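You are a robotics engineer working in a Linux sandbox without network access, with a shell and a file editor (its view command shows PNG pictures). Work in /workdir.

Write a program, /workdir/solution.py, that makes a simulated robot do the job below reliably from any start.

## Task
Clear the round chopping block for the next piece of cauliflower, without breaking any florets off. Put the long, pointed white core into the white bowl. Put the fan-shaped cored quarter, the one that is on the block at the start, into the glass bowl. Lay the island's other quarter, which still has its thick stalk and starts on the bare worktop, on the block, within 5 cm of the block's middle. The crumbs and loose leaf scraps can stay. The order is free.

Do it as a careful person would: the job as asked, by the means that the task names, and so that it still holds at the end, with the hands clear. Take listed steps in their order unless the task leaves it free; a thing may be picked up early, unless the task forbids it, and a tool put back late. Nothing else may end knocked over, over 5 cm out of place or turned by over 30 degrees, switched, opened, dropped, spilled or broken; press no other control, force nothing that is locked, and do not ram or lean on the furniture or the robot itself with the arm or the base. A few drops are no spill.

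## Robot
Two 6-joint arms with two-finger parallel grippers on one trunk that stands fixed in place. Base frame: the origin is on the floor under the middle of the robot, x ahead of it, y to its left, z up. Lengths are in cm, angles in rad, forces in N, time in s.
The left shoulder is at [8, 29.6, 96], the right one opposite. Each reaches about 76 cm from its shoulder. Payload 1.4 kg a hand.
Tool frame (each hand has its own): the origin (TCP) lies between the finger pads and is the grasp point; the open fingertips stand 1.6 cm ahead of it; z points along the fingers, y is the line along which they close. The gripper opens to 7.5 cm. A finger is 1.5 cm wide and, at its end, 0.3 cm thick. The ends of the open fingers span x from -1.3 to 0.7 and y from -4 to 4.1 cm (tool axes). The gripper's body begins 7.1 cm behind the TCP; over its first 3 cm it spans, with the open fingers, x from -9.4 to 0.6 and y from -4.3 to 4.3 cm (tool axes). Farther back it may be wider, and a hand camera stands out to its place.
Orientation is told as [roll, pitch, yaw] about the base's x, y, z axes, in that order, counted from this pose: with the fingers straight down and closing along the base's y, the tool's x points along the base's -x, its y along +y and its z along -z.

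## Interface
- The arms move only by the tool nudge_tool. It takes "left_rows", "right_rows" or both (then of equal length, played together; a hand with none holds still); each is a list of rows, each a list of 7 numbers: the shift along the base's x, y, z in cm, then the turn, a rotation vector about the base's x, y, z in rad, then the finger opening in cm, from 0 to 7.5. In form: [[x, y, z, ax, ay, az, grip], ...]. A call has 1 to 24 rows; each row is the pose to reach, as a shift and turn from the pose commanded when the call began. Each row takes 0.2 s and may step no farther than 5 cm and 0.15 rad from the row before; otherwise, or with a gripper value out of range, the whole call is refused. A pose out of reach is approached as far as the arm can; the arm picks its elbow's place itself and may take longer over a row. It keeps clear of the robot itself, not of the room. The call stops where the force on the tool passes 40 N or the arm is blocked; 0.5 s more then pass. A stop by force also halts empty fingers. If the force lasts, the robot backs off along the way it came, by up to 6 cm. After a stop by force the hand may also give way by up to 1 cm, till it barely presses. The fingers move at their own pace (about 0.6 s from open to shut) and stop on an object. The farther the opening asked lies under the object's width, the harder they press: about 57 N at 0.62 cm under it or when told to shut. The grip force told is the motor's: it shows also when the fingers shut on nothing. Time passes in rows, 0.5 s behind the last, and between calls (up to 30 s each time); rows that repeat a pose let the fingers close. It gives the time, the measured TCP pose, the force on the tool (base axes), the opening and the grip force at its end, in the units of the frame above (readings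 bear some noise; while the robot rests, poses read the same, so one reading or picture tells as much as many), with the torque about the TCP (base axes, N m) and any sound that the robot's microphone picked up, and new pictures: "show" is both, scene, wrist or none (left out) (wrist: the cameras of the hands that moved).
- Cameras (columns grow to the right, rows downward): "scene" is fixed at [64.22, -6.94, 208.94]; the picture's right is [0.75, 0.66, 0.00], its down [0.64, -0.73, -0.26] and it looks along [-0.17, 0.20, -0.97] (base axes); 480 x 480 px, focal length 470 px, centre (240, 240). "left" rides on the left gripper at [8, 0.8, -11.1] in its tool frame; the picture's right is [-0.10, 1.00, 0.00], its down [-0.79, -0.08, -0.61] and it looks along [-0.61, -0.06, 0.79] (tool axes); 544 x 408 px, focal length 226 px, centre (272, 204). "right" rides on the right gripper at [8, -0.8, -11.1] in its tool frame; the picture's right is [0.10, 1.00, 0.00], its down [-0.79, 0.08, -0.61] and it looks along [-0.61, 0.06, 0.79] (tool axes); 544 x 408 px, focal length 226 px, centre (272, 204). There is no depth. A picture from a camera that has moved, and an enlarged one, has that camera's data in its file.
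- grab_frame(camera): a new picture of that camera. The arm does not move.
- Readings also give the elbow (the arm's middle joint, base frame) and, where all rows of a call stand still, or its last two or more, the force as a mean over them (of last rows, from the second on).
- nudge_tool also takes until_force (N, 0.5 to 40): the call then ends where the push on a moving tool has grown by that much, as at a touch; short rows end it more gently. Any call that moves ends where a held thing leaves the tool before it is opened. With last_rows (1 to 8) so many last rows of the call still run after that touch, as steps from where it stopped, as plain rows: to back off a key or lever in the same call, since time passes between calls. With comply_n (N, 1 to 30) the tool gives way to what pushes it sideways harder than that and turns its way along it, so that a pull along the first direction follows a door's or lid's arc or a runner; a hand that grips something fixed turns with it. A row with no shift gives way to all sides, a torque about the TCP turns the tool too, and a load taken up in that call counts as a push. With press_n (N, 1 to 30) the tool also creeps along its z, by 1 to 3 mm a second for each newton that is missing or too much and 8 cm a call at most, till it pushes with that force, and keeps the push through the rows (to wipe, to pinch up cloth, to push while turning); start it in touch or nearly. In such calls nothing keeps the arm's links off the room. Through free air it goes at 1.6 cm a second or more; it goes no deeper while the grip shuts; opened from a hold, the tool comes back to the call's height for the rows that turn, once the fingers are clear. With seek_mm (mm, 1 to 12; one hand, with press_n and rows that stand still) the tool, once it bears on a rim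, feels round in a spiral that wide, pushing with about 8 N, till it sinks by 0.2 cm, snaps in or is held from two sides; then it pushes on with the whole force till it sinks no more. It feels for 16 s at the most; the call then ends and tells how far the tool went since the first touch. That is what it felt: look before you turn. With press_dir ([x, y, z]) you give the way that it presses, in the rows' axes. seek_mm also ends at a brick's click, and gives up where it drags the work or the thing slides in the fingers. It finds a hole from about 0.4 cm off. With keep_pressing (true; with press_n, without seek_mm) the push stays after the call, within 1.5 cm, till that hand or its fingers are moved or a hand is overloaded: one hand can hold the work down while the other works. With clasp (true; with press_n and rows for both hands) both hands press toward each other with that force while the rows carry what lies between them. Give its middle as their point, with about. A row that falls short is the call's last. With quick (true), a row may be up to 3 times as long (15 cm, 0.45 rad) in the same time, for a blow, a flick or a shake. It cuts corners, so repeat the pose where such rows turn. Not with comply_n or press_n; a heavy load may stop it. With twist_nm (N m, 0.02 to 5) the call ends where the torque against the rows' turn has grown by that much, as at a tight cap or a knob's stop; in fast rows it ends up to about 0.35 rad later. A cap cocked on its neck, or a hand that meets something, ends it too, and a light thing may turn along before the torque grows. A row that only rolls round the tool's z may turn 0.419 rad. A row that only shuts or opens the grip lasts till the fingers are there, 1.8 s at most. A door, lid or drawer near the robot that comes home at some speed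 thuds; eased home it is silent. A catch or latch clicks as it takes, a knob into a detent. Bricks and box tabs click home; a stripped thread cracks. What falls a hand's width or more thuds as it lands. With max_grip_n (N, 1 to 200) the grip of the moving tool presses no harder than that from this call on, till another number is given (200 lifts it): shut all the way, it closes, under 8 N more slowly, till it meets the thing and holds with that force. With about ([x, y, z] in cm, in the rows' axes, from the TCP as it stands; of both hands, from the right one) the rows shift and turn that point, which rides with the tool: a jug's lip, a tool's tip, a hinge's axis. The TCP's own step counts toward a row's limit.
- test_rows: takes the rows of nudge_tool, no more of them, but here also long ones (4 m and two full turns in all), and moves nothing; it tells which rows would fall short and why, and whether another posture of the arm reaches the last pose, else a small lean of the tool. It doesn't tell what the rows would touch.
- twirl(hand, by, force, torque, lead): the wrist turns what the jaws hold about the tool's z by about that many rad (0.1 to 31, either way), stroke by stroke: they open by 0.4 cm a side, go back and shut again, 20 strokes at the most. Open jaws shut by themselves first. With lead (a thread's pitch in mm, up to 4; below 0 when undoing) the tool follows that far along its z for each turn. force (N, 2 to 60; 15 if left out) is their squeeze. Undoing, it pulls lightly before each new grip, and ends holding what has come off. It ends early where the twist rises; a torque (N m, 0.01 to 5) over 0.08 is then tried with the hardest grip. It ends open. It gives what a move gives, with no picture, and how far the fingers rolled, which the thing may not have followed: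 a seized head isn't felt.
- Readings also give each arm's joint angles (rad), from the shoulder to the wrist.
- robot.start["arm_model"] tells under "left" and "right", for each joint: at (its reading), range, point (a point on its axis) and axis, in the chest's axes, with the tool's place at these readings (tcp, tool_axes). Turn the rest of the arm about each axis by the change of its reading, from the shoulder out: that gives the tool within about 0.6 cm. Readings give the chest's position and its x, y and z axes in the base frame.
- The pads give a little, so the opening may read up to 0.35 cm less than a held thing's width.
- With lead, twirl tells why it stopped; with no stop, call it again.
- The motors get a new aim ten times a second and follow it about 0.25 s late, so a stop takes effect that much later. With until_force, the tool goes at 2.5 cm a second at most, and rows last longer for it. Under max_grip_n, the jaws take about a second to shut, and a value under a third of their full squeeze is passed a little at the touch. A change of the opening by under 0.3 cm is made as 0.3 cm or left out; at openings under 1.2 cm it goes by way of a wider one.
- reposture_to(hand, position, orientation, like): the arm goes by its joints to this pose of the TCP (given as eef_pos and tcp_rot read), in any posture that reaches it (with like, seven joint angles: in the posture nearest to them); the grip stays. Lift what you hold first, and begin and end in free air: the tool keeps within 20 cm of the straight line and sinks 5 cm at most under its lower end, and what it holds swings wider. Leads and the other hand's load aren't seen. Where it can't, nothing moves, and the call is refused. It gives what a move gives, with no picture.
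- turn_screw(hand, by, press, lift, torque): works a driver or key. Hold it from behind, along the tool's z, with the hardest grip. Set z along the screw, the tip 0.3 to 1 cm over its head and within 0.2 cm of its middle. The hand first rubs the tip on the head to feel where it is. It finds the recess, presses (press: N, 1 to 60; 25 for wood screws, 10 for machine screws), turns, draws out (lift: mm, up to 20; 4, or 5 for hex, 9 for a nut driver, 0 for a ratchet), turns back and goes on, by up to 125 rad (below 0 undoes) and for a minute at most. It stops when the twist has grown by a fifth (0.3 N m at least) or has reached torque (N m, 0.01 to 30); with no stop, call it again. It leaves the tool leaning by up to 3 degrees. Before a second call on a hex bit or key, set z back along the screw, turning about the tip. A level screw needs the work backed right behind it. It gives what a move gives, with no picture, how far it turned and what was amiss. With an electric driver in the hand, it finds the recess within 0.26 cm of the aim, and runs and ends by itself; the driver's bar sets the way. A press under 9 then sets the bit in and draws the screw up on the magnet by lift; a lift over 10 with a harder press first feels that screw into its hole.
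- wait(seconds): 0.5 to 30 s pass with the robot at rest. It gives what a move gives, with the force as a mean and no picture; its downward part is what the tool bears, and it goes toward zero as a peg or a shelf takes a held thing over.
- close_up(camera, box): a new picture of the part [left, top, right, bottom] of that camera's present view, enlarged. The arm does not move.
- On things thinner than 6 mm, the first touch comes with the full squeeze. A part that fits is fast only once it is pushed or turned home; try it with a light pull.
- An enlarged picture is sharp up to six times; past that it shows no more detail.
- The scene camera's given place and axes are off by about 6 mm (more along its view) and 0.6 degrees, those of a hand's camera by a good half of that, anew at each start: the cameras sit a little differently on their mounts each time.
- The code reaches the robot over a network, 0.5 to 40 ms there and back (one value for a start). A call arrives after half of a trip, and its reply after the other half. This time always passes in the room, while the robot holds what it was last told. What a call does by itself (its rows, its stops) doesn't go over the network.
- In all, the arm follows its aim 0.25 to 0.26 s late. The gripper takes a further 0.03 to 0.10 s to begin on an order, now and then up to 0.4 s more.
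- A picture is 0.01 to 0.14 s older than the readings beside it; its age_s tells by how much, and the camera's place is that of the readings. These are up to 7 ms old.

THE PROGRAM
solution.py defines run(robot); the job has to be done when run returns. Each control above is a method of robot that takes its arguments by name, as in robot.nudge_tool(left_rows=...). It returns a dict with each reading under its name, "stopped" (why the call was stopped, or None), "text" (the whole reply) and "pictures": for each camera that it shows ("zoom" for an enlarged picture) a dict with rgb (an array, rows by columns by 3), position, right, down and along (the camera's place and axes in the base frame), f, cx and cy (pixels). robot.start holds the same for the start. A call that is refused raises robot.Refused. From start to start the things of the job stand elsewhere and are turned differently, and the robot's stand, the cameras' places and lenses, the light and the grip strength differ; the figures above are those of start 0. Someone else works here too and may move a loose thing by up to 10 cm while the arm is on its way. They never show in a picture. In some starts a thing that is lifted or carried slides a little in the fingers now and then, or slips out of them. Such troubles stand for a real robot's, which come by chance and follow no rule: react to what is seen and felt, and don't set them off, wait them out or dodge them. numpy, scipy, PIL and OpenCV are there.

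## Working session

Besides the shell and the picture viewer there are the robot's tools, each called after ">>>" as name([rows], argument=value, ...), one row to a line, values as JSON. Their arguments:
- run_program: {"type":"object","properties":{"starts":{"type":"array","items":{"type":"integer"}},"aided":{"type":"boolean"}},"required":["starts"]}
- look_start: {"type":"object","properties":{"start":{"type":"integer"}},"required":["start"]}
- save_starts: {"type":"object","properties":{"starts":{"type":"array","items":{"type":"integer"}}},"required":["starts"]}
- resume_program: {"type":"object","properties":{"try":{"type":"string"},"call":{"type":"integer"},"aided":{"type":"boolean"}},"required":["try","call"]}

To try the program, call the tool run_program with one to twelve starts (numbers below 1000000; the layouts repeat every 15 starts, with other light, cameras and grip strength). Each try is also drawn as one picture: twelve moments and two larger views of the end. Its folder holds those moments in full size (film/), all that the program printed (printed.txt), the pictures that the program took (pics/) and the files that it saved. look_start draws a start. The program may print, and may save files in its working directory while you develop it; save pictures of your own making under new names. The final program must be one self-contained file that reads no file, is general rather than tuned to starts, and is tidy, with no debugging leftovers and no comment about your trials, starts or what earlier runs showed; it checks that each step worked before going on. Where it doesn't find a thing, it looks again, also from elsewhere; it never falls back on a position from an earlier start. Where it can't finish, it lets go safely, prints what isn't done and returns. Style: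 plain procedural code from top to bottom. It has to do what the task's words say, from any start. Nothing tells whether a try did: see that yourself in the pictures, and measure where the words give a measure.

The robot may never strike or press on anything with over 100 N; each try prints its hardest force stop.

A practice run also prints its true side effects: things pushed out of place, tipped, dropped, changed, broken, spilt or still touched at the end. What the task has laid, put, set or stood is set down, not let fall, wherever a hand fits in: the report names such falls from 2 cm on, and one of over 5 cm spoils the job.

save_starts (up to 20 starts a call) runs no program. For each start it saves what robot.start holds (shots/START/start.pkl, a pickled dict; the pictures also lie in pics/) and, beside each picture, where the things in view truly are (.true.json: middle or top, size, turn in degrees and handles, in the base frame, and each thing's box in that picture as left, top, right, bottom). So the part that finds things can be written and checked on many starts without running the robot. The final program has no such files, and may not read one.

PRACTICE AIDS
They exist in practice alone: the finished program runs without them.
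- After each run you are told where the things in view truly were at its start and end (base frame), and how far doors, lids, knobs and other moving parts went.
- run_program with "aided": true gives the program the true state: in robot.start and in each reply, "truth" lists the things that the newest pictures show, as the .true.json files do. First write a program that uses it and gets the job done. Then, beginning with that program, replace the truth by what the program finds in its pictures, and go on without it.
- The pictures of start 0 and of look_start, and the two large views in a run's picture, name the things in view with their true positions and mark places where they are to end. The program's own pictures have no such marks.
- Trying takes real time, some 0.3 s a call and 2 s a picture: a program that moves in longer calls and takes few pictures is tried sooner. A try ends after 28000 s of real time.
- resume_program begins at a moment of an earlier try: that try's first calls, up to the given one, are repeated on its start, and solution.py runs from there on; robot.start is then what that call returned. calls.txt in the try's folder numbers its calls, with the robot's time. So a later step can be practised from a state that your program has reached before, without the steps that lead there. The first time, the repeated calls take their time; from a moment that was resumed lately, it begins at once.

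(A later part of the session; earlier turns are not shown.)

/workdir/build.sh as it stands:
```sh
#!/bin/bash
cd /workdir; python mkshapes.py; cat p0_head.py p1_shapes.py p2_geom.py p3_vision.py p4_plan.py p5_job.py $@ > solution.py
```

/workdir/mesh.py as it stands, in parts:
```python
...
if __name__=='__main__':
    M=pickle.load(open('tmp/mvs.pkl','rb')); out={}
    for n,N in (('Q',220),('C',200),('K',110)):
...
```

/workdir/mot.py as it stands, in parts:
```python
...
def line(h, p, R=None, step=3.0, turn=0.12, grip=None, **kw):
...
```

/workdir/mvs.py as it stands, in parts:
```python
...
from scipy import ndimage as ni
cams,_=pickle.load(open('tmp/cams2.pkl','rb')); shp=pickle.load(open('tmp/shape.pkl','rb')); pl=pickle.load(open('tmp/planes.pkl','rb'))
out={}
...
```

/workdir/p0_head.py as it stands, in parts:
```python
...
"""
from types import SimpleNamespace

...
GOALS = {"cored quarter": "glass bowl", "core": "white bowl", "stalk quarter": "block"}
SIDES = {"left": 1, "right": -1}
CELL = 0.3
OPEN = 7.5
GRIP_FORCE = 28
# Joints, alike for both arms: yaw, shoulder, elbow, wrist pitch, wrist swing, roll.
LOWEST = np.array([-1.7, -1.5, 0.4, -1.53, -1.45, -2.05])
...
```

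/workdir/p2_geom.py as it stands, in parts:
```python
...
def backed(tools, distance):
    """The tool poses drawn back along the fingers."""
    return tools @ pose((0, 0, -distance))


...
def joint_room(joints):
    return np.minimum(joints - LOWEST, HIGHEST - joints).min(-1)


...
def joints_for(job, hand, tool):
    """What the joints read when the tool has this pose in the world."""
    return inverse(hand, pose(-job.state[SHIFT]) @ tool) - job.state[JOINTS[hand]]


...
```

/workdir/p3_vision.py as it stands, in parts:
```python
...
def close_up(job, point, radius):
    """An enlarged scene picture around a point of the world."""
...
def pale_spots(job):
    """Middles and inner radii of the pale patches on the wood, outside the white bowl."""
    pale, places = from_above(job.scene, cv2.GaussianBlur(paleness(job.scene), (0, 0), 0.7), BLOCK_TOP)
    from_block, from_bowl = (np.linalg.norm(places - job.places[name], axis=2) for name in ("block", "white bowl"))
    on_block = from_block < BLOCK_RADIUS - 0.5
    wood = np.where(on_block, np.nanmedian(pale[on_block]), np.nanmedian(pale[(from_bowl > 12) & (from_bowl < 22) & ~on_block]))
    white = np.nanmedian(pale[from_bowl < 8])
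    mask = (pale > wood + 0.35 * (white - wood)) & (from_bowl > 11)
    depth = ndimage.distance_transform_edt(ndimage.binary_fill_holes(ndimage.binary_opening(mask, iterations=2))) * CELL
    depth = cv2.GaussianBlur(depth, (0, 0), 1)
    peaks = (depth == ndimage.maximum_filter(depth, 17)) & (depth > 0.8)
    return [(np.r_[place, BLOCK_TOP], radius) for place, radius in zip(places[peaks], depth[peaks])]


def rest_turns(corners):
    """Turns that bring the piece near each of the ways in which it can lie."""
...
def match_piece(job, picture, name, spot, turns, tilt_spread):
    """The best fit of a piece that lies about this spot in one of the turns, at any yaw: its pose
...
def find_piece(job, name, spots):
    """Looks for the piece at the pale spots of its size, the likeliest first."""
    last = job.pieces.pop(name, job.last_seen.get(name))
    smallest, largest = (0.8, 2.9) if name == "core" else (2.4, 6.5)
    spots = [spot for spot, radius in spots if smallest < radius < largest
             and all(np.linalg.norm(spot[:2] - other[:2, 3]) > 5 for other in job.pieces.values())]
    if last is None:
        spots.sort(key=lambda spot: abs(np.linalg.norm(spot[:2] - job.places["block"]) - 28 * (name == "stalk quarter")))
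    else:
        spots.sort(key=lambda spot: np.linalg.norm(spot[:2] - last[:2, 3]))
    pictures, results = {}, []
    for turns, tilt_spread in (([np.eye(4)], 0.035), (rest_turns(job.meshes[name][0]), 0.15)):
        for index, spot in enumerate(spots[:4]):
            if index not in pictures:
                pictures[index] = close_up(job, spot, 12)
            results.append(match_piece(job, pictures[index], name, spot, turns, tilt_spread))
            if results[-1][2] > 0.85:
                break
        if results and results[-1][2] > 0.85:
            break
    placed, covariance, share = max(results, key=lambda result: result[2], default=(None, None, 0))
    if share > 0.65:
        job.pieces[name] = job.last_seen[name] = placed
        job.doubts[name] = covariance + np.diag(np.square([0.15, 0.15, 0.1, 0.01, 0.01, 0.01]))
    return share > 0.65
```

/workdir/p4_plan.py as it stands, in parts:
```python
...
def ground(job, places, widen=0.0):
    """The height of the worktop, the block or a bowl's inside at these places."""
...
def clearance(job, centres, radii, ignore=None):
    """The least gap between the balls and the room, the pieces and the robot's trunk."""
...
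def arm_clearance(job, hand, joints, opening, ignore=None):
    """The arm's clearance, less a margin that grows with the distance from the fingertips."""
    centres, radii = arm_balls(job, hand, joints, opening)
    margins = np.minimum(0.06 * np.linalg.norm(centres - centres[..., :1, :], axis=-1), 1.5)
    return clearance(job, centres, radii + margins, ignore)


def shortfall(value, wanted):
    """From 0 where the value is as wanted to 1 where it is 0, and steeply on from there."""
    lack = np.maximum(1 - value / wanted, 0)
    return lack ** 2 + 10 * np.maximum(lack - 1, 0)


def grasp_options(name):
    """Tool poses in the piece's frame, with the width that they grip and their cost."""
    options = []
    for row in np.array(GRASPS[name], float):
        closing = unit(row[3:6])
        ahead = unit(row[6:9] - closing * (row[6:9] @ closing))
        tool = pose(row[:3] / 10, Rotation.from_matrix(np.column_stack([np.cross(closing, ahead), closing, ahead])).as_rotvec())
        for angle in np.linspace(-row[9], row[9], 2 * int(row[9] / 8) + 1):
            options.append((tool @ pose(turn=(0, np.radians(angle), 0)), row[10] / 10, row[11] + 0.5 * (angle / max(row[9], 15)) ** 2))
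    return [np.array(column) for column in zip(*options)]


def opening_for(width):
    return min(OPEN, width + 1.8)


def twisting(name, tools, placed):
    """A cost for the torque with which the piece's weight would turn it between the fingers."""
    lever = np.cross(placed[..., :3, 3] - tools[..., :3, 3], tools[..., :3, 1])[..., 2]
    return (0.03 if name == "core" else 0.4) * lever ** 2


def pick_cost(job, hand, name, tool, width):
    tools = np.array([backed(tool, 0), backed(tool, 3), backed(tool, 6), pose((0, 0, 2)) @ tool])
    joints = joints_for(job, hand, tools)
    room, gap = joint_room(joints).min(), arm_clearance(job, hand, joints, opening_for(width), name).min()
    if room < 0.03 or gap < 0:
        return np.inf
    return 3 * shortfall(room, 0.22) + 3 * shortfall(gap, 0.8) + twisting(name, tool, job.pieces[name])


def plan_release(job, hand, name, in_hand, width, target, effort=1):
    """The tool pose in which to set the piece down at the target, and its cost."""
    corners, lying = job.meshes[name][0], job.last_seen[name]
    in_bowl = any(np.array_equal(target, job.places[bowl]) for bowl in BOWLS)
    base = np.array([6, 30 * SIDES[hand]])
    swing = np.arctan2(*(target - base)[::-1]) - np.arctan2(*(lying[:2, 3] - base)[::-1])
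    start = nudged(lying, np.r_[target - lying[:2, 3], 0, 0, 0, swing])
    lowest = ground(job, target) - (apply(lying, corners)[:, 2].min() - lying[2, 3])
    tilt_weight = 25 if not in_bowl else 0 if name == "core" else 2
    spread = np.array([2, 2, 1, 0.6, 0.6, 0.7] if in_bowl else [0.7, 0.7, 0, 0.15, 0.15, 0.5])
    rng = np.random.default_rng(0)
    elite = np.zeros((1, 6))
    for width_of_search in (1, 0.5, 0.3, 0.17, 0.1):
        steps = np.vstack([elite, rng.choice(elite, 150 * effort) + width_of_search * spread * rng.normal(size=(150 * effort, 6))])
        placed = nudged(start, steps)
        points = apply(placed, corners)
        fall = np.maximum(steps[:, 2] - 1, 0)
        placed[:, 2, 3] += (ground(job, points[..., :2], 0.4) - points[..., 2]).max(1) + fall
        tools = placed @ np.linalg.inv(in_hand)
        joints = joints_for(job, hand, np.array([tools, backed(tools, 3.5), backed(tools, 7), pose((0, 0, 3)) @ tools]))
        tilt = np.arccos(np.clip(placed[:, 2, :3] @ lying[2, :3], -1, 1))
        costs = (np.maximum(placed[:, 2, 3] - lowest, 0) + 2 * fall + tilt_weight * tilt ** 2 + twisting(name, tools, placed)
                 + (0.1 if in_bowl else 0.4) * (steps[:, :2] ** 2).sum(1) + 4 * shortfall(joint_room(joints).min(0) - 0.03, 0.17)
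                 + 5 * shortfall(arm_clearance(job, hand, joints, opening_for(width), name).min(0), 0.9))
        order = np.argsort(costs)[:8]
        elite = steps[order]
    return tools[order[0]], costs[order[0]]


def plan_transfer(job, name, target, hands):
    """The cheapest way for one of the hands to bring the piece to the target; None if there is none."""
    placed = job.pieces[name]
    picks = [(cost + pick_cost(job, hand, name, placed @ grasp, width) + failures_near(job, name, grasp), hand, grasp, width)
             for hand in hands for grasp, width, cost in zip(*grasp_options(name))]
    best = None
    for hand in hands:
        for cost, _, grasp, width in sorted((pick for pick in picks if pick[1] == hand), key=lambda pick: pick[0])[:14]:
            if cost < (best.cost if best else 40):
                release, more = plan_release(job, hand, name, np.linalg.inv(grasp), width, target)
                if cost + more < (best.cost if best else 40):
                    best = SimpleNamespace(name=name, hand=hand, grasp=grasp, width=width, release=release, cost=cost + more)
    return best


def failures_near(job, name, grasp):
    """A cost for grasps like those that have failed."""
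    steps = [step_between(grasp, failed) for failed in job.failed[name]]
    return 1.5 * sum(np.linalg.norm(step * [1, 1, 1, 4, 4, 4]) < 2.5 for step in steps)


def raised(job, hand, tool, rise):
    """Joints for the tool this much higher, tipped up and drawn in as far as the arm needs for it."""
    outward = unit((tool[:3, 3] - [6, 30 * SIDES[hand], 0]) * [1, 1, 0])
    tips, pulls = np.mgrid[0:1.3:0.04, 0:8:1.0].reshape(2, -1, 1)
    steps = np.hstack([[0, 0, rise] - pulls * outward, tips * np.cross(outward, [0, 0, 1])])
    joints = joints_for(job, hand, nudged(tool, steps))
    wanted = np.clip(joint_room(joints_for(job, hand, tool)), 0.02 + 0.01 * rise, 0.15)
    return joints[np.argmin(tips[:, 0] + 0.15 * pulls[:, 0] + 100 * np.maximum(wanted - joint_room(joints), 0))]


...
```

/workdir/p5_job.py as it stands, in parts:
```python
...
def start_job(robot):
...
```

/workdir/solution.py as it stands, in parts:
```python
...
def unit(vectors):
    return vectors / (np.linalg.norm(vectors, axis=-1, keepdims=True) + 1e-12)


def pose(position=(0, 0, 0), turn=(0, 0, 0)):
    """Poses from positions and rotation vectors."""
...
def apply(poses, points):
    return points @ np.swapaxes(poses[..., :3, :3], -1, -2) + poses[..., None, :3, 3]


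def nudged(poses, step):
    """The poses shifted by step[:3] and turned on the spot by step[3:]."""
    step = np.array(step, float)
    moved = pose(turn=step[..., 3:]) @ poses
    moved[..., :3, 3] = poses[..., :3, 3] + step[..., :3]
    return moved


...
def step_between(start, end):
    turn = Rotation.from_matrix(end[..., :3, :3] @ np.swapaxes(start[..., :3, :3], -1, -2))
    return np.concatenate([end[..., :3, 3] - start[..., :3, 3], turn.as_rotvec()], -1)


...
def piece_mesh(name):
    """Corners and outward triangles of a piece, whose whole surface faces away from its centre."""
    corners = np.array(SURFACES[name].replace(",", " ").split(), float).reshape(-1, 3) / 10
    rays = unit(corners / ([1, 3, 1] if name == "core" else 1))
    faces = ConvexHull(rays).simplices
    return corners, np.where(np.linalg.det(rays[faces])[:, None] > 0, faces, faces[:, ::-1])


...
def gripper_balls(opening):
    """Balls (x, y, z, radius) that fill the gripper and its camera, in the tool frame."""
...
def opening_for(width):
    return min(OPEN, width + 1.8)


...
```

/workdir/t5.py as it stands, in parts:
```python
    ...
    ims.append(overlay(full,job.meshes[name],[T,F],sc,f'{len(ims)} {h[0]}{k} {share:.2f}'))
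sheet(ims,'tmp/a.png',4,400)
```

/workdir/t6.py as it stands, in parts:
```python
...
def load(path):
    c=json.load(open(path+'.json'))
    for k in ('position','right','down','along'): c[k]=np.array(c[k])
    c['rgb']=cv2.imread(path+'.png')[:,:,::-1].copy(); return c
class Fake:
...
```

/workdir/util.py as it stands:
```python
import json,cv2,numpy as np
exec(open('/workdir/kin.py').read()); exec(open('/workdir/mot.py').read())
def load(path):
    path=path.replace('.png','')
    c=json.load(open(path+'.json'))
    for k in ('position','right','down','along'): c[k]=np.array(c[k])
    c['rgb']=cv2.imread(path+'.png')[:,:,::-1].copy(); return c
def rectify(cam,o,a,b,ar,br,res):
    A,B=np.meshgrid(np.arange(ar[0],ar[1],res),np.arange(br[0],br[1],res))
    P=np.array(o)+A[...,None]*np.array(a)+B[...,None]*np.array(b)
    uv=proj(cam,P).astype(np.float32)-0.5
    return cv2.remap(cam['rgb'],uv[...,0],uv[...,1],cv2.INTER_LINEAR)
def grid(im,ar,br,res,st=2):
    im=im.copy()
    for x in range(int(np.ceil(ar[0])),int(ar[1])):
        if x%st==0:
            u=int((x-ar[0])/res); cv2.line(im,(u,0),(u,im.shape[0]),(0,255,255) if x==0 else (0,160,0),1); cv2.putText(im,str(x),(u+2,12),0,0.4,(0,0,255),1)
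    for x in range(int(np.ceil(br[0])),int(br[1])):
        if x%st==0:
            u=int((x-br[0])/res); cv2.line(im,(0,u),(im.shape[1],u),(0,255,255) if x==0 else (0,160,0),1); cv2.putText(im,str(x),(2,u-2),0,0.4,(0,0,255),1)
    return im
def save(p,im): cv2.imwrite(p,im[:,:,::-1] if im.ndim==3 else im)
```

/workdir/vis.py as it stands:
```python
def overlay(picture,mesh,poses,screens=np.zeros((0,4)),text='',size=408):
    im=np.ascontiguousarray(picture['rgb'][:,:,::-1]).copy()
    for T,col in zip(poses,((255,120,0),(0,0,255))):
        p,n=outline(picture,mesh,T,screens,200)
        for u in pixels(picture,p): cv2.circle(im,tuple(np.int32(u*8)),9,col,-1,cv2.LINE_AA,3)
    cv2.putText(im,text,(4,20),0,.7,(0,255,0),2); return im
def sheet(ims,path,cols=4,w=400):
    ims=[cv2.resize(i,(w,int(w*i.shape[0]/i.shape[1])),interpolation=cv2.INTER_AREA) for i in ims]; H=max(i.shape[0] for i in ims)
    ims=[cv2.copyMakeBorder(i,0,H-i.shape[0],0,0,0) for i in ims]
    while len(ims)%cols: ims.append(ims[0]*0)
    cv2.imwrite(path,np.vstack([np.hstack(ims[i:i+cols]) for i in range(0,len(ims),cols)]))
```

```bash
cd /workdir; cat > glib.py <<'E'
from solution import *
import pickle,sys
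from scipy.spatial import cKDTree
NM={'C':'cored quarter','K':'core','Q':'stalk quarter'}
def samples(V,F,n,rad):
    rng=np.random.default_rng(0); A=np.cross(V[F[:,1]]-V[F[:,0]],V[F[:,2]]-V[F[:,0]]); a=np.linalg.norm(A,axis=1)
    t=rng.choice(len(F),20000,p=a/a.sum()); b=rng.dirichlet([1,1,1],20000); D=(V[F[t]]*b[...,None]).sum(1); N=unit(A)[t]
    P=np.vstack([V,D[:n]]); nb=cKDTree(D).query_ball_point(P,rad); return P.astype(np.float32),unit(np.array([N[i].mean(0) for i in nb])).astype(np.float32)
def evalg(mod,T):
    P,N=mod; R=T[:,:3,:3].astype(np.float32); L=(P[None]-T[:,None,:3,3].astype(np.float32))@R; x,y,z=L[...,0],L[...,1],L[...,2]
    palm=((z<-5.4)&(x<1.2)&(x>-10)).any(1)|((z<-8.5)&(np.abs(y)<3)).any(1)
    m=(z<1.55)&(x<.7)&(x>-.5-(1.6-z)*1.0); hi=np.where(m,y,-20).max(1); lo=np.where(m,y,20).min(1); c=[]
    for e,s in ((hi,1),(lo,-1)):
        w=np.where(m,np.exp(np.minimum(s*(y-e[:,None]),0)/.07),0); w/=w.sum(1,keepdims=True)+1e-9; c+=[w@P,unit(w@N)]
    a,na,b,nb=c; u=unit(a-b); ang=np.degrees(np.arccos(np.clip(np.minimum((u*na).sum(1),-(u*nb).sum(1)),-1,1))); skew=np.degrees(np.arccos(np.clip((u*R[:,:,1]).sum(1),-1,1)))
    bad=palm|(m.sum(1)<15)
    return dict(ang=np.where(bad,99,np.maximum(ang,.8*skew)),hi=hi,lo=lo,a=a,b=b,u=u)
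E_=np.zeros((7,6)); E_[1:,:3]=np.array([[1,0,0],[-1,0,0],[0,0,1],[0,0,-1],[.7,0,-.7],[-.7,0,.7]])*.35; E_[1:,3:]=np.vstack([np.eye(3),-np.eye(3)])[[1,2,0,5,3,4]]*.045; EP=pose(E_[:,:3],E_[:,3:])
def robust(mod,T,k,rest=None):
    e=evalg(mod,T); T=T.copy(); T[:,:3,3]+=T[:,:3,1]*np.clip((e['hi']+e['lo'])/2,-3,3)[:,None]; w=e['hi']-e['lo']
    f=evalg(mod,(T[:,None]@EP).reshape(-1,4,4)); s=(f['ang']+12*np.maximum(f['hi']-f['lo']-6.7,0)+60*np.maximum(f['hi']-f['lo']-7.2,0)).reshape(len(T),-1); s=.6*s.mean(1)+.4*s.max(1)
    lever=np.linalg.norm(np.cross((e['a']+e['b'])/2,e['u']),axis=1); s=s+(.8 if k=='K' else 1.2)*lever
    if rest is not None:
        W=rest@T; floor=apply(rest,mod[0])[:,2].min(); g=[]
        for t,ww in zip(W,w):
            B=gripper_balls(opening_for(ww)) if k=='K' else B75; c=apply(t,B[:,:3]); g.append((c[:,2]-B[:,3]-np.minimum(.06*np.linalg.norm(c-c[0],axis=1),1.5)).min()-floor)
        s=s+25*np.maximum(.45-np.array(g),0)+(0 if k=='K' else 2.5)*np.abs(np.cross(W[:,:3,3],W[:,:3,1])[:,2])
    return s,T,w
B75=gripper_balls(7.5)
def seeds(mod,n,rng):
    P,N=mod; D=P[:,None]-P[None]; W=np.linalg.norm(D,axis=2); D/=W[...,None]+1e-9
    c=np.minimum((D*N[:,None]).sum(2),-(D*N[None]).sum(2)); i,j=np.nonzero((c>.78)&(W<7.2)&(W>1.2)); k=rng.integers(len(i),size=n); i,j=i[k],j[k]
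    y=unit(D[i,j]+rng.normal(size=(n,3))*.1); z=unit(np.cross(y,rng.normal(size=(n,3)))); T=np.tile(np.eye(4),(n,1,1)); T[:,:3,:3]=np.stack([np.cross(y,z),y,z],2); T[:,:3,3]=(P[i]+P[j])/2+.3*T[:,:3,0]
    return T
def dist(A,B): return np.linalg.norm(step_between(A,B)*[1,1,1,3.5,3.5,3.5],axis=-1)
def search(k,rest,count,keep=lambda W:np.ones(len(W),bool),n=6000):
    mod=samples(*piece_mesh(NM[k]),1300,.55); rng=np.random.default_rng(1); T=seeds(mod,n*8,rng); T=T[((rest@T)[:,2,2]<0)&keep(rest@T)][:n]
    r=[robust(mod,T[i:i+200],k,rest) for i in range(0,len(T),200)]; s=np.concatenate([x[0] for x in r]); T=np.concatenate([x[1] for x in r]); out=[]; tried=[]
    for i in np.argsort(s):
        if len(tried)>=count*2: break
        if any(dist(T[i],t)<2.2 for t in tried): continue
        tried.append(T[i]); b,sb=T[i],s[i]
        for sd in (1,.8,.6,.4,.3):
            C=nudged(b,rng.normal(size=(50,6))*sd*np.array([.35,.35,.35,.1,.1,.1])); s2,C,w=robust(mod,C,k,rest); s2=s2+50*~keep(rest@C)
            if s2.min()<sb: b,sb=C[s2.argmin()],s2.min()
        out.append((sb,b))
    out.sort(key=lambda x:x[0]); res=[]
    for sb,b in out:
        if len(res)<count and not any(dist(b,r[1])<1.8 for r in res): res.append((sb,b))
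    return mod,res
def row(mod,k,b):
    angs=np.arange(-64,65,8); s,T,w=robust(mod,b@pose(turn=np.outer(np.radians(angs),[0,1,0])),k); ok=(s<s[8]+6)&(np.abs(((T[:,:3,3]-b[:3,3])@b[:3,1]))<.15); l=h=8
    while l>0 and ok[l-1]: l-=1
    while h<16 and ok[h+1]: h+=1
    m=b@pose(turn=(0,np.radians(angs[l]+angs[h])/2,0))
    return [*np.round(m[:3,3]*10).astype(int).tolist(),*np.round(m[:3,1]*100).astype(int).tolist(),*np.round(m[:3,2]*100).astype(int).tolist(),int(angs[h]-angs[l])//2,int(round(w[8]*10))],s[8]
if __name__=='__main__':
    k=sys.argv[1]; com=pickle.load(open('tmp/mesh.pkl','rb'))[k]['com']
    mod,res=search(k,np.eye(4),16,lambda W:(W[:,0,2]>.15)&(W[:,2,2]>-.9)&(W[:,2,0]<.5))
    for sb,b in res:
        r,s=row(mod,k,b); e=evalg(mod,b[None]); print(k,'%.0f %.0f'%(sb,s),r,'z',b[:3,2].round(2),(e['a'][0]+com).round(1),(e['b'][0]+com).round(1))
    if k!='K':
        p,z,y={'Q':([40.1,16.9,96.6],[.82,.2,-.54],[.34,.6,.73]),'C':([52.8,25.2,104.2],[.81,.42,-.41],[.35,.2,.91])}[k]; y=unit(np.array(y)); z=unit(z-y*(y@z)); b=np.eye(4); b[:3]=np.c_[np.cross(y,z),y,z,p-com]
        s,b,_=robust(mod,b[None],k,np.eye(4)); print('tested',s,row(mod,k,b[0]))
E
export OMP_NUM_THREADS=1; (python glib.py Q > tmp/q.txt & python glib.py C > tmp/c.txt; wait; python glib.py K > tmp/k.txt); cat tmp/q.txt tmp/c.txt tmp/k.txt
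```

```text
Q 26 26 [-24, -23, 32, 58, 54, 61, 78, -17, -60, 12, 72] z [ 0.77 -0.11 -0.63] [40.4 18.7 99.5] [35.8 15.3 95.3]
Q 27 27 [-10, -33, 28, 17, 61, 78, 11, 77, -63, 4, 71] z [ 0.18  0.76 -0.63] [40.2 18.4 99.8] [38.7 14.5 94.2]
Q 27 25 [0, -25, 18, 23, 61, 76, 84, 26, -47, 16, 72] z [ 0.9   0.16 -0.4 ] [40.3 18.6 99.6] [39.1 14.8 93.7]
Q 27 25 [2, -32, 23, -28, -61, -74, -1, 78, -63, 24, 71] z [ 0.38  0.64 -0.67] [39.  14.8 93.8] [40.3 18.6 99.7]
Q 29 27 [2, -28, 19, 35, 62, 70, 74, 28, -62, 28, 70] z [ 0.49  0.52 -0.7 ] [ 40.3  18.  100. ] [38.9 14.7 93.9]
Q 29 28 [-16, -29, 31, -48, -61, -63, 64, 24, -73, 8, 71] z [ 0.64  0.24 -0.73] [36.3 15.1 95.1] [40.4 18.9 99.3]
Q 30 25 [20, -31, 17, -26, -62, -74, 47, 59, -66, 0, 71] z [ 0.47  0.59 -0.66] [38.9 14.6 94. ] [40.3 18.7 99.5]
Q 32 28 [-17, -31, 28, 68, 40, 61, 70, -61, -37, 8, 72] z [ 0.72 -0.51 -0.47] [40.5 17.8 99.8] [35.4 15.4 95.5]
Q 36 30 [17, -31, 10, 41, 68, 61, 7, 64, -76, 8, 53] z [ 0.2   0.59 -0.79] [42.4 17.8 97.6] [40.6 15.1 93.3]
Q 37 32 [-10, -32, 14, -41, 61, 68, 73, 67, -16, 32, 65] z [ 0.44  0.78 -0.44] [38.7 18.6 98.3] [41.2 14.8 93.7]
Q 38 36 [-4, -26, 31, -8, 80, 59, 69, 47, -55, 0, 72] z [ 0.69  0.47 -0.55] [39.9 20.2 99. ] [40.5 14.6 94.6]
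Q 38 31 [-28, 26, 8, 73, 32, 60, 62, -67, -40, 8, 74] z [ 0.65 -0.57 -0.5 ] [40.4 22.5 97.4] [35.2 19.8 93. ]
Q 39 30 [14, -46, 13, -61, -53, -59, 55, 25, -79, 0, 72] z [ 0.55  0.25 -0.79] [35.6 15.4 95.4] [40.5 18.7 99.4]
Q 41 35 [-5, -33, 58, 80, 51, 31, 57, -51, -65, 8, 25] z [ 0.57 -0.51 -0.65] [ 40.8  16.4 100.2] [38.9 15.1 99.6]
Q 41 36 [-21, 29, 12, -78, 9, -61, 60, -13, -79, 4, 69] z [ 0.59 -0.2  -0.78] [35.8 21.9 93.2] [41.1 21.  97.5]
Q 41 39 [7, -35, 35, 36, -72, -59, 17, 67, -72, 28, 67] z [ 0.23  0.68 -0.7 ] [42.5 14.  95.5] [39.9 18.7 99.4]
tested [38.5743106] ([-1, -23, 17, 34, 60, 73, 66, 40, -64, 24, 71], np.float32(36.712208))
C 25 23 [-40, 0, 11, 42, 18, 89, 87, 21, -45, 36, 71] z [ 0.85  0.28 -0.46] [ 55.2  26.9 106.5] [ 52.1  25.7 100.4]
C 27 27 [1, -39, 12, -1, 42, 91, 2, 91, -42, 48, 65] z [ 0.3   0.87 -0.4 ] [ 56.6  24.5 106.5] [ 56.8  22.1 100.5]
C 28 27 [-27, -25, 11, 38, 27, 89, 90, 13, -42, 44, 69] z [ 0.92 -0.21 -0.33] [ 56.3  24.4 106.6] [ 53.4  22.5 100.7]
C 28 28 [-46, 4, 17, -54, -3, -84, 83, -15, -53, 44, 66] z [ 0.82  0.2  -0.54] [ 51.2  26.3 101.1] [ 54.5  26.2 106.8]
C 28 28 [-43, 15, 13, 42, -8, 90, 83, -37, -42, 36, 68] z [ 0.56 -0.76 -0.33] [ 54.3  26.  106.8] [ 51.8  27.2 100.7]
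C 29 29 [-13, -37, 14, 19, 47, 86, 69, 56, -46, 36, 66] z [ 0.89  0.3  -0.36] [ 56.8  24.6 106.5] [ 55.2  21.5 100.9]
C 30 29 [-42, 15, 15, -51, 13, -85, 69, -52, -50, 44, 68] z [ 0.82 -0.2  -0.53] [ 51.5  27.2 100.9] [ 55.2  27.  106.5]
C 30 30 [-5, -46, 17, -9, -47, -88, -1, 88, -47, 28, 61] z [ 0.2   0.86 -0.48] [ 55.2  21.1 101.5] [ 56.1  24.1 106.7]
C 31 30 [6, -52, 19, 3, 41, 91, 70, 65, -31, 28, 50] z [ 0.53  0.77 -0.36] [ 57.5  23.  106.5] [ 57.2  20.9 102.2]
C 32 29 [8, -54, 19, 17, 35, 92, 82, 46, -33, 16, 46] z [ 0.89  0.34 -0.3 ] [ 57.9  22.  106.6] [ 57.3  20.5 102.4]
C 32 30 [-40, -15, 15, -46, -16, -88, 71, 53, -46, 48, 68] z [ 0.53  0.74 -0.41] [ 51.4  24.9 101.1] [ 55.   25.6 106.7]
C 34 34 [-44, 20, 19, -48, 22, -85, 78, 56, -29, 28, 57] z [ 0.8   0.5  -0.32] [ 51.   28.3 102.2] [ 54.4  27.4 106.7]
C 34 34 [-47, 24, 23, 51, -25, 82, 77, -29, -56, 20, 57] z [ 0.86  0.05 -0.51] [ 54.4  27.3 106.7] [ 51.   28.2 102.3]
C 35 29 [-27, -32, 14, -40, -29, -87, 62, 62, -48, 0, 69] z [ 0.62  0.62 -0.48] [ 53.   22.7 100.8] [ 56.3  24.5 106.6]
C 35 34 [-41, 19, 18, -43, 31, -85, 45, -74, -50, 36, 66] z [ 0.5  -0.7  -0.51] [ 51.5  27.9 101.3] [ 54.6  26.  106.8]
C 36 31 [-2, 46, 11, 33, -31, 89, 51, -74, -44, 8, 55] z [ 0.39 -0.82 -0.42] [ 57.4  28.3 105.9] [ 55.6  30.3 101.1]
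tested [30.08326122] ([-38, -8, 11, 35, 20, 91, 87, 29, -40, 40, 69], np.float32(25.509624))
K 18 18 [-5, 7, 7, 99, 15, 7, 13, -46, -88, 32, 36] z [ 0.16 -0.68 -0.72] [ 57.9  43.9 100.7] [ 54.5  43.  100.2]
K 22 22 [-6, -25, 9, 99, 12, 12, 15, -35, -92, 24, 39] z [ 0.17 -0.59 -0.79] [ 57.8  40.7 101. ] [ 54.2  39.8 100.3]
K 22 21 [-4, -33, 8, 96, -29, 4, 21, 59, -78, 52, 38] z [ 0.16  0.42 -0.89] [ 58.   39.5 100.5] [ 54.4  40.4 100.3]
K 25 25 [-5, -36, 10, -98, 20, -4, 12, 40, -91, 44, 37] z [ 0.17  0.68 -0.71] [ 54.4  40.2 100.5] [ 57.9  39.6 100.7]
K 31 8 [-5, 1, 5, -99, -2, -16, 16, -14, -98, 24, 38] z [ 0.16 -0.41 -0.9 ] [54.4 43.2 99.8] [ 57.9  43.1 100.7]
K 32 32 [-2, 11, 22, -96, 25, -11, 21, 40, -89, 12, 24] z [ 0.22  0.46 -0.86] [ 55.4  44.8 101.5] [ 57.6  44.1 101.8]
K 32 32 [-7, -28, 16, -60, 75, 28, 14, 44, -89, 36, 49] z [ 0.3   0.53 -0.79] [ 54.9  42.9 102.2] [ 57.5  39.2 100.5]
K 33 33 [-2, -23, 15, 79, -60, -13, 46, 71, -54, 32, 49] z [ 0.17  0.41 -0.9 ] [ 57.9  39.4 100.5] [ 54.9  43.  101.6]
K 34 34 [-8, -25, 16, 76, 56, 32, 45, -10, -89, 8, 44] z [ 0.45 -0.1  -0.89] [ 57.5  42.2 101.9] [ 54.4  39.6 100.3]
K 36 36 [1, 3, 8, 94, -33, 6, 21, 45, -87, 0, 44] z [ 0.21  0.45 -0.87] [ 57.6  39.7 101.5] [ 54.4  43.6 100.3]
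K 36 36 [-3, 26, 11, 99, 1, 17, 16, -42, -89, 24, 27] z [ 0.16 -0.42 -0.89] [ 57.7  45.  101.2] [ 55.2  45.1 100.4]
K 36 11 [-5, -6, 4, -98, -4, -19, 18, 16, -97, 40, 38] z [ 0.15  0.42 -0.89] [54.4 43.2 99.8] [ 57.8  43.  101. ]
K 37 25 [-7, -25, 10, -98, 2, -19, 17, -35, -92, 16, 38] z [ 0.15 -0.48 -0.86] [ 54.2  39.9 100.2] [ 57.8  40.9 101.2]
K 39 39 [-5, -23, 25, -94, 34, 5, 21, 67, -72, 16, 31] z [ 0.17  0.57 -0.81] [ 55.   42.3 102.4] [ 57.4  40.3 102.4]
K 39 30 [-7, -26, 11, 92, 26, 28, 5, 65, -76, 48, 42] z [ 0.15  0.42 -0.89] [ 57.6  41.7 101.8] [ 54.3  39.8 100.2]
K 44 44 [4, -29, 22, 15, -89, -43, 27, 45, -85, 0, 43] z [ 0.27  0.45 -0.85] [ 57.2  39.  100.6] [ 55.8  42.5 102.8]
```

```bash
cd /workdir; cat > t7.py <<'E'
from util import *
import pickle
cams,_=pickle.load(open('tmp/cams2.pkl','rb')); o=np.array([56.2,44.5,101.3]); ims=[]
cs=[c for c in cams if c['obj']=='K']
cs=[c for c in cs if c['kind']!='scene']+[c for c in cs if c['kind']=='scene'][:2]
for c in cs[:10]:
    d=o-c['position']; d/=np.linalg.norm(d); a=np.cross(d,[0,0,1]); a/=np.linalg.norm(a); b=np.cross(d,a)
    im=rectify(c,o,a,b,(-6.5,6.5),(-5,5),.041); cv2.putText(im,str(d.round(2)),(4,14),0,.5,(0,255,0),1); ims.append(im)
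while len(ims)<10: ims.append(ims[0]*0)
M=pickle.load(open('tmp/mvs.pkl','rb'))['K']; ax,occ,pts=M['ax'],M['occ'],M['pts']; sl=[]
for y in (39.5,40.3,41.2,42,43,44,45,46,47,48):
    j=np.abs(ax[1]-y).argmin(); im=np.zeros((240,159,3),np.uint8); f=lambda x,z:(int((x-53.5)*30),int((106-z)*30))
    for i,k in zip(*np.nonzero(occ[:,j])): cv2.circle(im,f(ax[0][i],ax[2][k]),3,(90,90,90),-1)
    for p in pts[np.abs(pts[:,1]-y)<.12]: cv2.circle(im,f(p[0],p[2]),0,(255,255,0),-1)
    cv2.line(im,f(50,99.2),f(60,99.2),(255,0,0)); cv2.putText(im,str(y),(4,14),0,.5,(0,255,0),1); sl.append(im)
save('tmp/a.png',np.vstack([np.hstack(ims[:5]),np.hstack(ims[5:]),np.hstack(sl)]))
E
python t7.py
```

```text
(no output)
```

View /workdir/tmp/a.png

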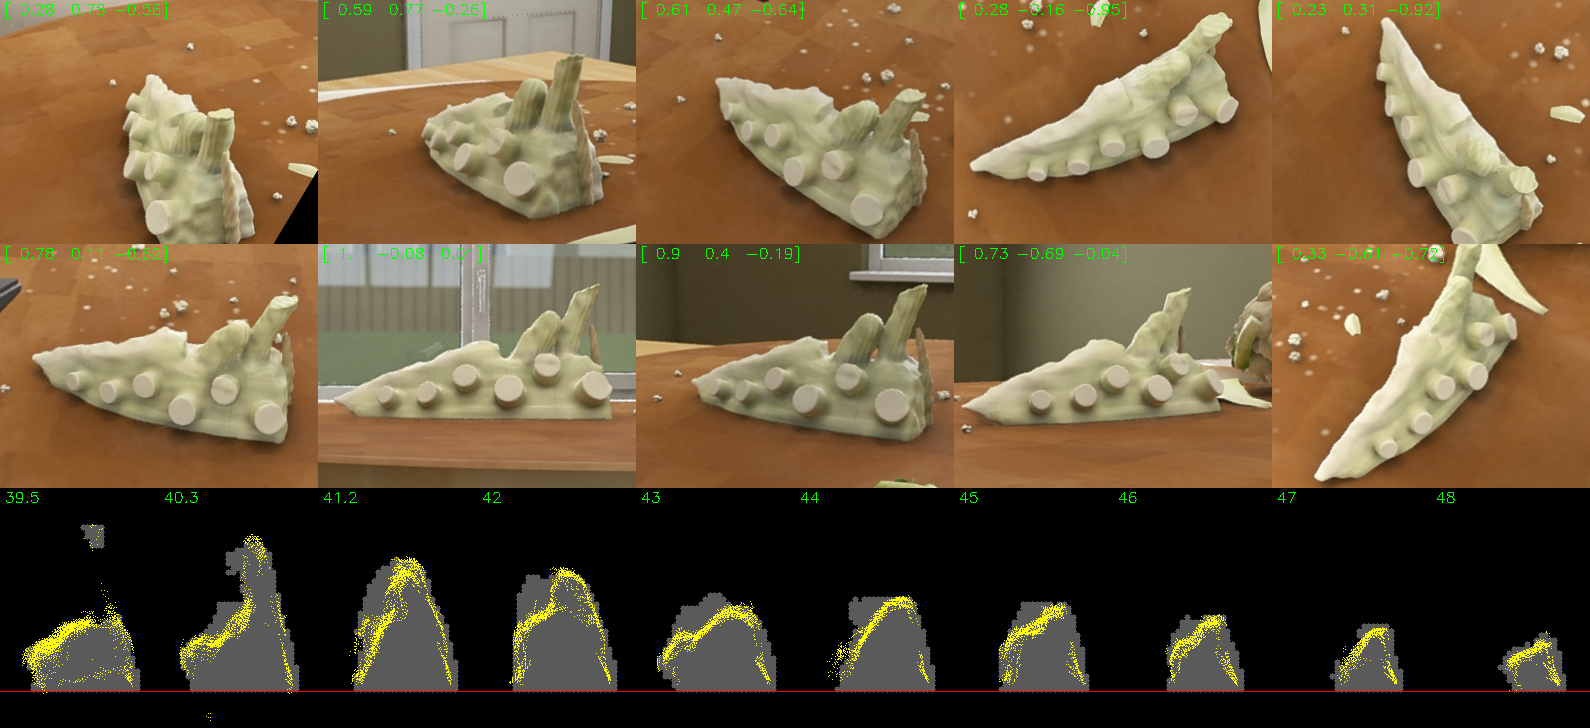

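```bash
cd /workdir; cat > grasps.txt <<'E'
# Pinches that hold a quarter, in its frame: grasp point (mm), closing line, direction of the fingers,
# how far the hand may turn either way about the closing line (degrees), width (mm) and cost.
GRASPS = {
    "cored quarter": [
        [-38, -8, 11, 35, 20, 91, 87, 29, -40, 40, 68, 0.0],
        [-40, 0, 11, 42, 18, 89, 87, 21, -45, 36, 70, 0.3],
        [-27, -25, 11, 38, 27, 89, 90, 13, -42, 44, 69, 0.3],
        [1, -39, 12, -1, 42, 91, 2, 91, -42, 48, 65, 0.5],
        [-13, -37, 14, 19, 47, 86, 69, 56, -46, 36, 66, 0.8],
        [-43, 15, 13, 42, -8, 90, 83, -37, -42, 36, 68, 0.8],
        [-46, 4, 17, -54, -3, -84, 83, -15, -53, 44, 66, 0.8],
        [-42, 15, 15, -51, 13, -85, 69, -52, -50, 44, 68, 1.0],
        [-5, -46, 17, -9, -47, -88, -1, 88, -47, 28, 61, 1.2],
        [-40, -15, 15, -46, -16, -88, 71, 53, -46, 48, 68, 1.2]],
    "stalk quarter": [
        [0, -25, 18, 28, 61, 74, 80, 30, -53, 20, 71, 0.0],
        [2, -28, 19, 35, 62, 70, 74, 28, -62, 28, 70, 0.3],
        [-10, -33, 28, 17, 61, 78, 11, 77, -63, 4, 71, 0.5],
        [2, -32, 23, -28, -61, -74, -1, 78, -63, 24, 71, 0.5],
        [-24, -23, 32, 58, 54, 61, 78, -17, -60, 12, 72, 0.8],
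        [-16, -29, 31, -48, -61, -63, 64, 24, -73, 8, 71, 1.2],
        [-17, -31, 28, 68, 40, 61, 70, -61, -37, 8, 72, 1.5]],
}
CORE_FLATS = np.array([[0.95, 0.0, 0.31], [0.0, 0.0, -1.0]])
E
python - <<'E'
s=open('p4_plan.py').read()
a=s.index('def grasp_options'); b=s.index('def twisting')
s=s[:a]+'''def tool_pose(position, closing, ahead):
    closing = unit(closing)
    ahead = unit(ahead - closing * (ahead @ closing))
    return pose(position, Rotation.from_matrix(np.column_stack([np.cross(closing, ahead), closing, ahead])).as_rotvec())


def quarter_grasps(job, name):
    """Tool poses in the world that pinch a quarter, with the width that they grip and their cost."""
    for row in np.array(GRASPS[name]):
        tool = job.pieces[name] @ tool_pose(row[:3] / 10, row[3:6], row[6:9])
        for angle in np.linspace(-row[9], row[9], 2 * int(row[9] / 8) + 1):
            yield tool @ pose(turn=(0, np.radians(angle), 0)), row[10] / 10, row[11] + 0.5 * (angle / max(row[9], 15)) ** 2


def core_grasps(job, name):
    """The same for the core: across its middle, as deep as its support allows, best square to a flat side."""
    placed = job.pieces[name]
    floor = apply(placed, job.meshes[name][0])[:, 2].min()
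    flat = min(CORE_FLATS @ placed[:3, :3].T, key=lambda normal: abs(normal[2]))
    heading = np.arctan2(flat[1], flat[0])
    best_tilt = 0.7 * np.arcsin(flat[2]) if abs(flat[2]) < 0.5 else 0
    tips = gripper_balls(OPENINGS[name])[:4]
    for yaw, tilt, side in product(np.arange(-0.6, 0.61, 0.15), np.arange(-0.25, 0.5, 0.12), (1, -1)):
        closing = apply(pose(turn=(0, 0, heading + yaw)) @ pose(turn=(0, -best_tilt - tilt, 0)), np.array([[side, 0, 0]]))[0]
        tools = tool_pose(placed[:3, 3], closing, np.array([0, 0, -1])) @ pose(turn=np.outer(np.arange(-0.9, 0.91, 0.15), [0, 1, 0]))
        tools = tools @ pose((0.3, 0, 0))
        depth = (apply(tools, tips[:, :3])[..., 2] - tips[:, 3]).min(1) - floor - 0.35
        tools[:, :3, 3] -= tools[:, :3, 2] * (depth / tools[:, 2, 2])[:, None]
        for tool in tools:
            yield tool, 3.5, (yaw / 0.35) ** 2 + (tilt / 0.2) ** 2


'''+s[b:]
a=s.index('def pick_cost'); b=s.index('def plan_release')
s=s[:a]+'''def pick_costs(job, hand, name, tools):
    """How awkward it is for the arm to bring the hand to each of these grasps and lift the piece."""
    joints = joints_for(job, hand, np.array([tools, backed(tools, 3), backed(tools, 6), pose((0, 0, 2)) @ tools]))
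    room, gap = joint_room(joints).min(0), arm_clearance(job, hand, joints, OPENINGS[name], name).min(0)
    costs = 3 * shortfall(room, 0.22) + 3 * shortfall(gap, 0.8) + twisting(name, tools, job.pieces[name])
    for failed in job.failed[name]:
        costs += 1.5 * (np.linalg.norm(step_between(tools, job.pieces[name] @ failed) * [1, 1, 1, 4, 4, 4], axis=1) < 2.5)
    return np.where((room > 0.03) & (gap > 0), costs, np.inf)


'''+s[b:]
s=s.replace('def plan_release(job, hand, name, in_hand, width, target, effort=1)','def plan_release(job, hand, name, in_hand, target, effort=1)').replace('opening_for(width)','OPENINGS[name]')
a=s.index('def plan_transfer'); b=s.index('def raised')
s=s[:a]+'''def plan_transfer(job, name, target, hands):
    """The cheapest way for one of the hands to bring the piece to the target; None if there is none."""
    tools, widths, own_costs = map(np.array, zip(*(core_grasps if name == "core" else quarter_grasps)(job, name)))
    best = SimpleNamespace(name=None, cost=40)
    for hand in hands:
        costs = own_costs + pick_costs(job, hand, name, tools)
        for _ in range(12):
            index = costs.argmin()
            if costs[index] > best.cost:
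                break
            grasp = np.linalg.inv(job.pieces[name]) @ tools[index]
            release, more = plan_release(job, hand, name, np.linalg.inv(grasp), target)
            if costs[index] + more < best.cost:
                best = SimpleNamespace(name=name, hand=hand, grasp=grasp, width=widths[index], release=release,
                                       cost=costs[index] + more, release_cost=more)
            costs[np.linalg.norm(step_between(tools, tools[index]) * [1, 1, 1, 5, 5, 5], axis=1) < 1.2] = np.inf
    return best if best.name else None


'''+s[b:]
s=s.replace('''    margins = np.minimum(0.06 * np.linalg.norm(centres - centres[..., :1, :], axis=-1), 1.5)
    return clearance(job, centres, radii + margins, ignore)''','''    fingertips = centres[..., :4, :].mean(-2, keepdims=True)
    margins = np.minimum(0.07 * np.linalg.norm(centres - fingertips, axis=-1) - 0.6, 1.2)
    return clearance(job, centres, radii + margins, ignore)''')
s=s.replace("0.07 * np.linalg.norm(centres - fingertips, axis=-1) - 0.6, 1.2)","0.15 * np.linalg.norm(centres - fingertips, axis=-1) - 0.6, 1.0)")
open('p4_plan.py','w').write(s)
s=open('p0_head.py').read()
s=s.replace('from types import','from itertools import product\nfrom types import').replace('OPEN = 7.5\n','OPEN = 7.5\nOPENINGS = {"cored quarter": OPEN, "core": 5.2, "stalk quarter": OPEN}\n')
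open('p0_head.py','w').write(s)
s=open('p3_vision.py').read()
s=s.replace('''    depth = ndimage.distance_transform_edt(ndimage.binary_fill_holes(ndimage.binary_opening(mask, iterations=2))) * CELL
    depth = cv2.GaussianBlur(depth, (0, 0), 1)''','''    labels, _ = ndimage.label(ndimage.binary_fill_holes(ndimage.binary_opening(mask, iterations=2)))
    small = [False] + [max(part.stop - part.start for part in box) * CELL < 35 for box in ndimage.find_objects(labels)]
    depth = cv2.GaussianBlur(ndimage.distance_transform_edt(np.array(small)[labels]) * CELL, (0, 0), 1)''')
a=s.index('    pictures, results = {}, []')
s=s[:a]+'''    pictures, results = {}, [(None, None, 0)]
    for turns, tilt_spread, handicap in (([np.eye(4)], 0.035, 0), (rest_turns(job.meshes[name][0]), 0.15, 0.06)):
        for index, spot in enumerate(spots[:3]):
            if results[-1][2] < 0.85:
                if index not in pictures:
                    pictures[index] = close_up(job, spot, 12)
                placed, covariance, share = match_piece(job, pictures[index], name, spot, turns, tilt_spread)
                results.append((placed, covariance, share - handicap))
    placed, covariance, share = max(results, key=lambda result: result[2])
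    if share > 0.68:
        job.pieces[name] = job.last_seen[name] = placed
        job.doubts[name] = covariance + np.diag(np.square([0.15, 0.15, 0.1, 0.01, 0.01, 0.01]))
    return share > 0.68
'''
open('p3_vision.py','w').write(s)
E
./build.sh
cat > t8.py <<'E'
from t6 import *
import sys
def scene(off,glass):
    job=start_job(Fake(1)); o=np.array(off,float); job.places={'block':o+[60,40],'white bowl':o+[70,8],'glass bowl':o+glass}
    job.pieces={N[k]:pose(M[k]['com']+np.r_[o,0]) for k in N}; job.last_seen=dict(job.pieces); return job
def desc(job,p):
    if p is None: return 'None'
    G=job.pieces[p.name]@p.grasp; q=joints_for(job,p.hand,G); P=p.release@np.linalg.inv(p.grasp); q2=joints_for(job,p.hand,p.release); pts=apply(P,job.meshes[p.name][0])
    return f"{p.hand[0]} {p.cost:.1f}/{p.release_cost:.1f} g{(p.grasp[:3,3]*10).round().astype(int)} z{G[:3,2].round(2)} y{G[:3,1].round(2)} room {joint_room(q):.2f} | com z {P[2,3]:.1f} off {np.linalg.norm(P[:2,3]-job.places[GOALS[p.name]]):.1f} tilt {np.degrees(np.arccos(P[2,2])):.0f} fall {(pts[:,2]-ground(job,pts[:,:2])).min():.1f} room {joint_room(q2):.2f} gap {arm_clearance(job,p.hand,q2,OPENINGS[p.name],p.name):.1f}"
if __name__=='__main__':
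  for off,glass in (((0,0),(42.7,-9.6)),((0,0),(46,1.5)),((5,5),(44.2,-7.5)),((0,-40),(44,-11.4)),((5,-15),(44,-5)),((0,-30),(44,-5))):
    job=scene(off,glass); print(off,glass)
    for name in GOALS:
        t0=time.time(); p=plan_transfer(job,name,job.places[GOALS[name]],list(SIDES)); print('  ',name[:5],desc(job,p),f'{time.time()-t0:.0f}s'); job.pieces.pop(name)
E
python t8.py
```

```text
(0, 0) (42.7, -9.6)Traceback (most recent call last):
  File "/workdir/t8.py", line 14, in <module>
    t0=time.time(); p=plan_transfer(job,name,job.places[GOALS[name]],list(SIDES)); print('  ',name[:5],desc(job,p),f'{time.time()-t0:.0f}s'); job.pieces.pop(name)
                      ~~~~~~~~~~~~~^^^^^^^^^^^^^^^^^^^^^^^^^^^^^^^^^^^^^^^^^^^^^^
  File "/workdir/solution.py", line 744, in plan_transfer
    costs = own_costs + pick_costs(job, hand, name, tools)
                        ~~~~~~~~~~^^^^^^^^^^^^^^^^^^^^^^^^
  File "/workdir/solution.py", line 702, in pick_costs
    joints = joints_for(job, hand, np.array([tools, backed(tools, 3), backed(tools, 6), pose((0, 0, 2)) @ tools]))
  File "/workdir/solution.py", line 258, in joints_for
    return inverse(hand, pose(-job.state[SHIFT]) @ tool) - job.state[JOINTS[hand]]
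           ~~~~~~~^^^^^^^^^^^^^^^^^^^^^^^^^^^^^^^^^^^^^^
  File "/workdir/solution.py", line 226, in inverse
    in_plane = pose(turn=yaw[..., None] * [0, 0, -1]) @ wrist
               ~~~~^^^^^^^^^^^^^^^^^^^^^^^^^^^^^^^^^^
  File "/workdir/solution.py", line 148, in pose
    poses[..., :3, :3] = Rotation.from_rotvec(turn.copy()).as_matrix()
                         ~~~~~~~~~~~~~~~~~~~~^^^^^^^^^^^^^
  File "scipy/spatial/transform/_rotation.pyx", line 1280, in scipy.spatial.transform._rotation.Rotation.from_rotvec
ValueError: Expected `rot_vec` to have shape (3,) or (N, 3), got (4, 104, 3)
```

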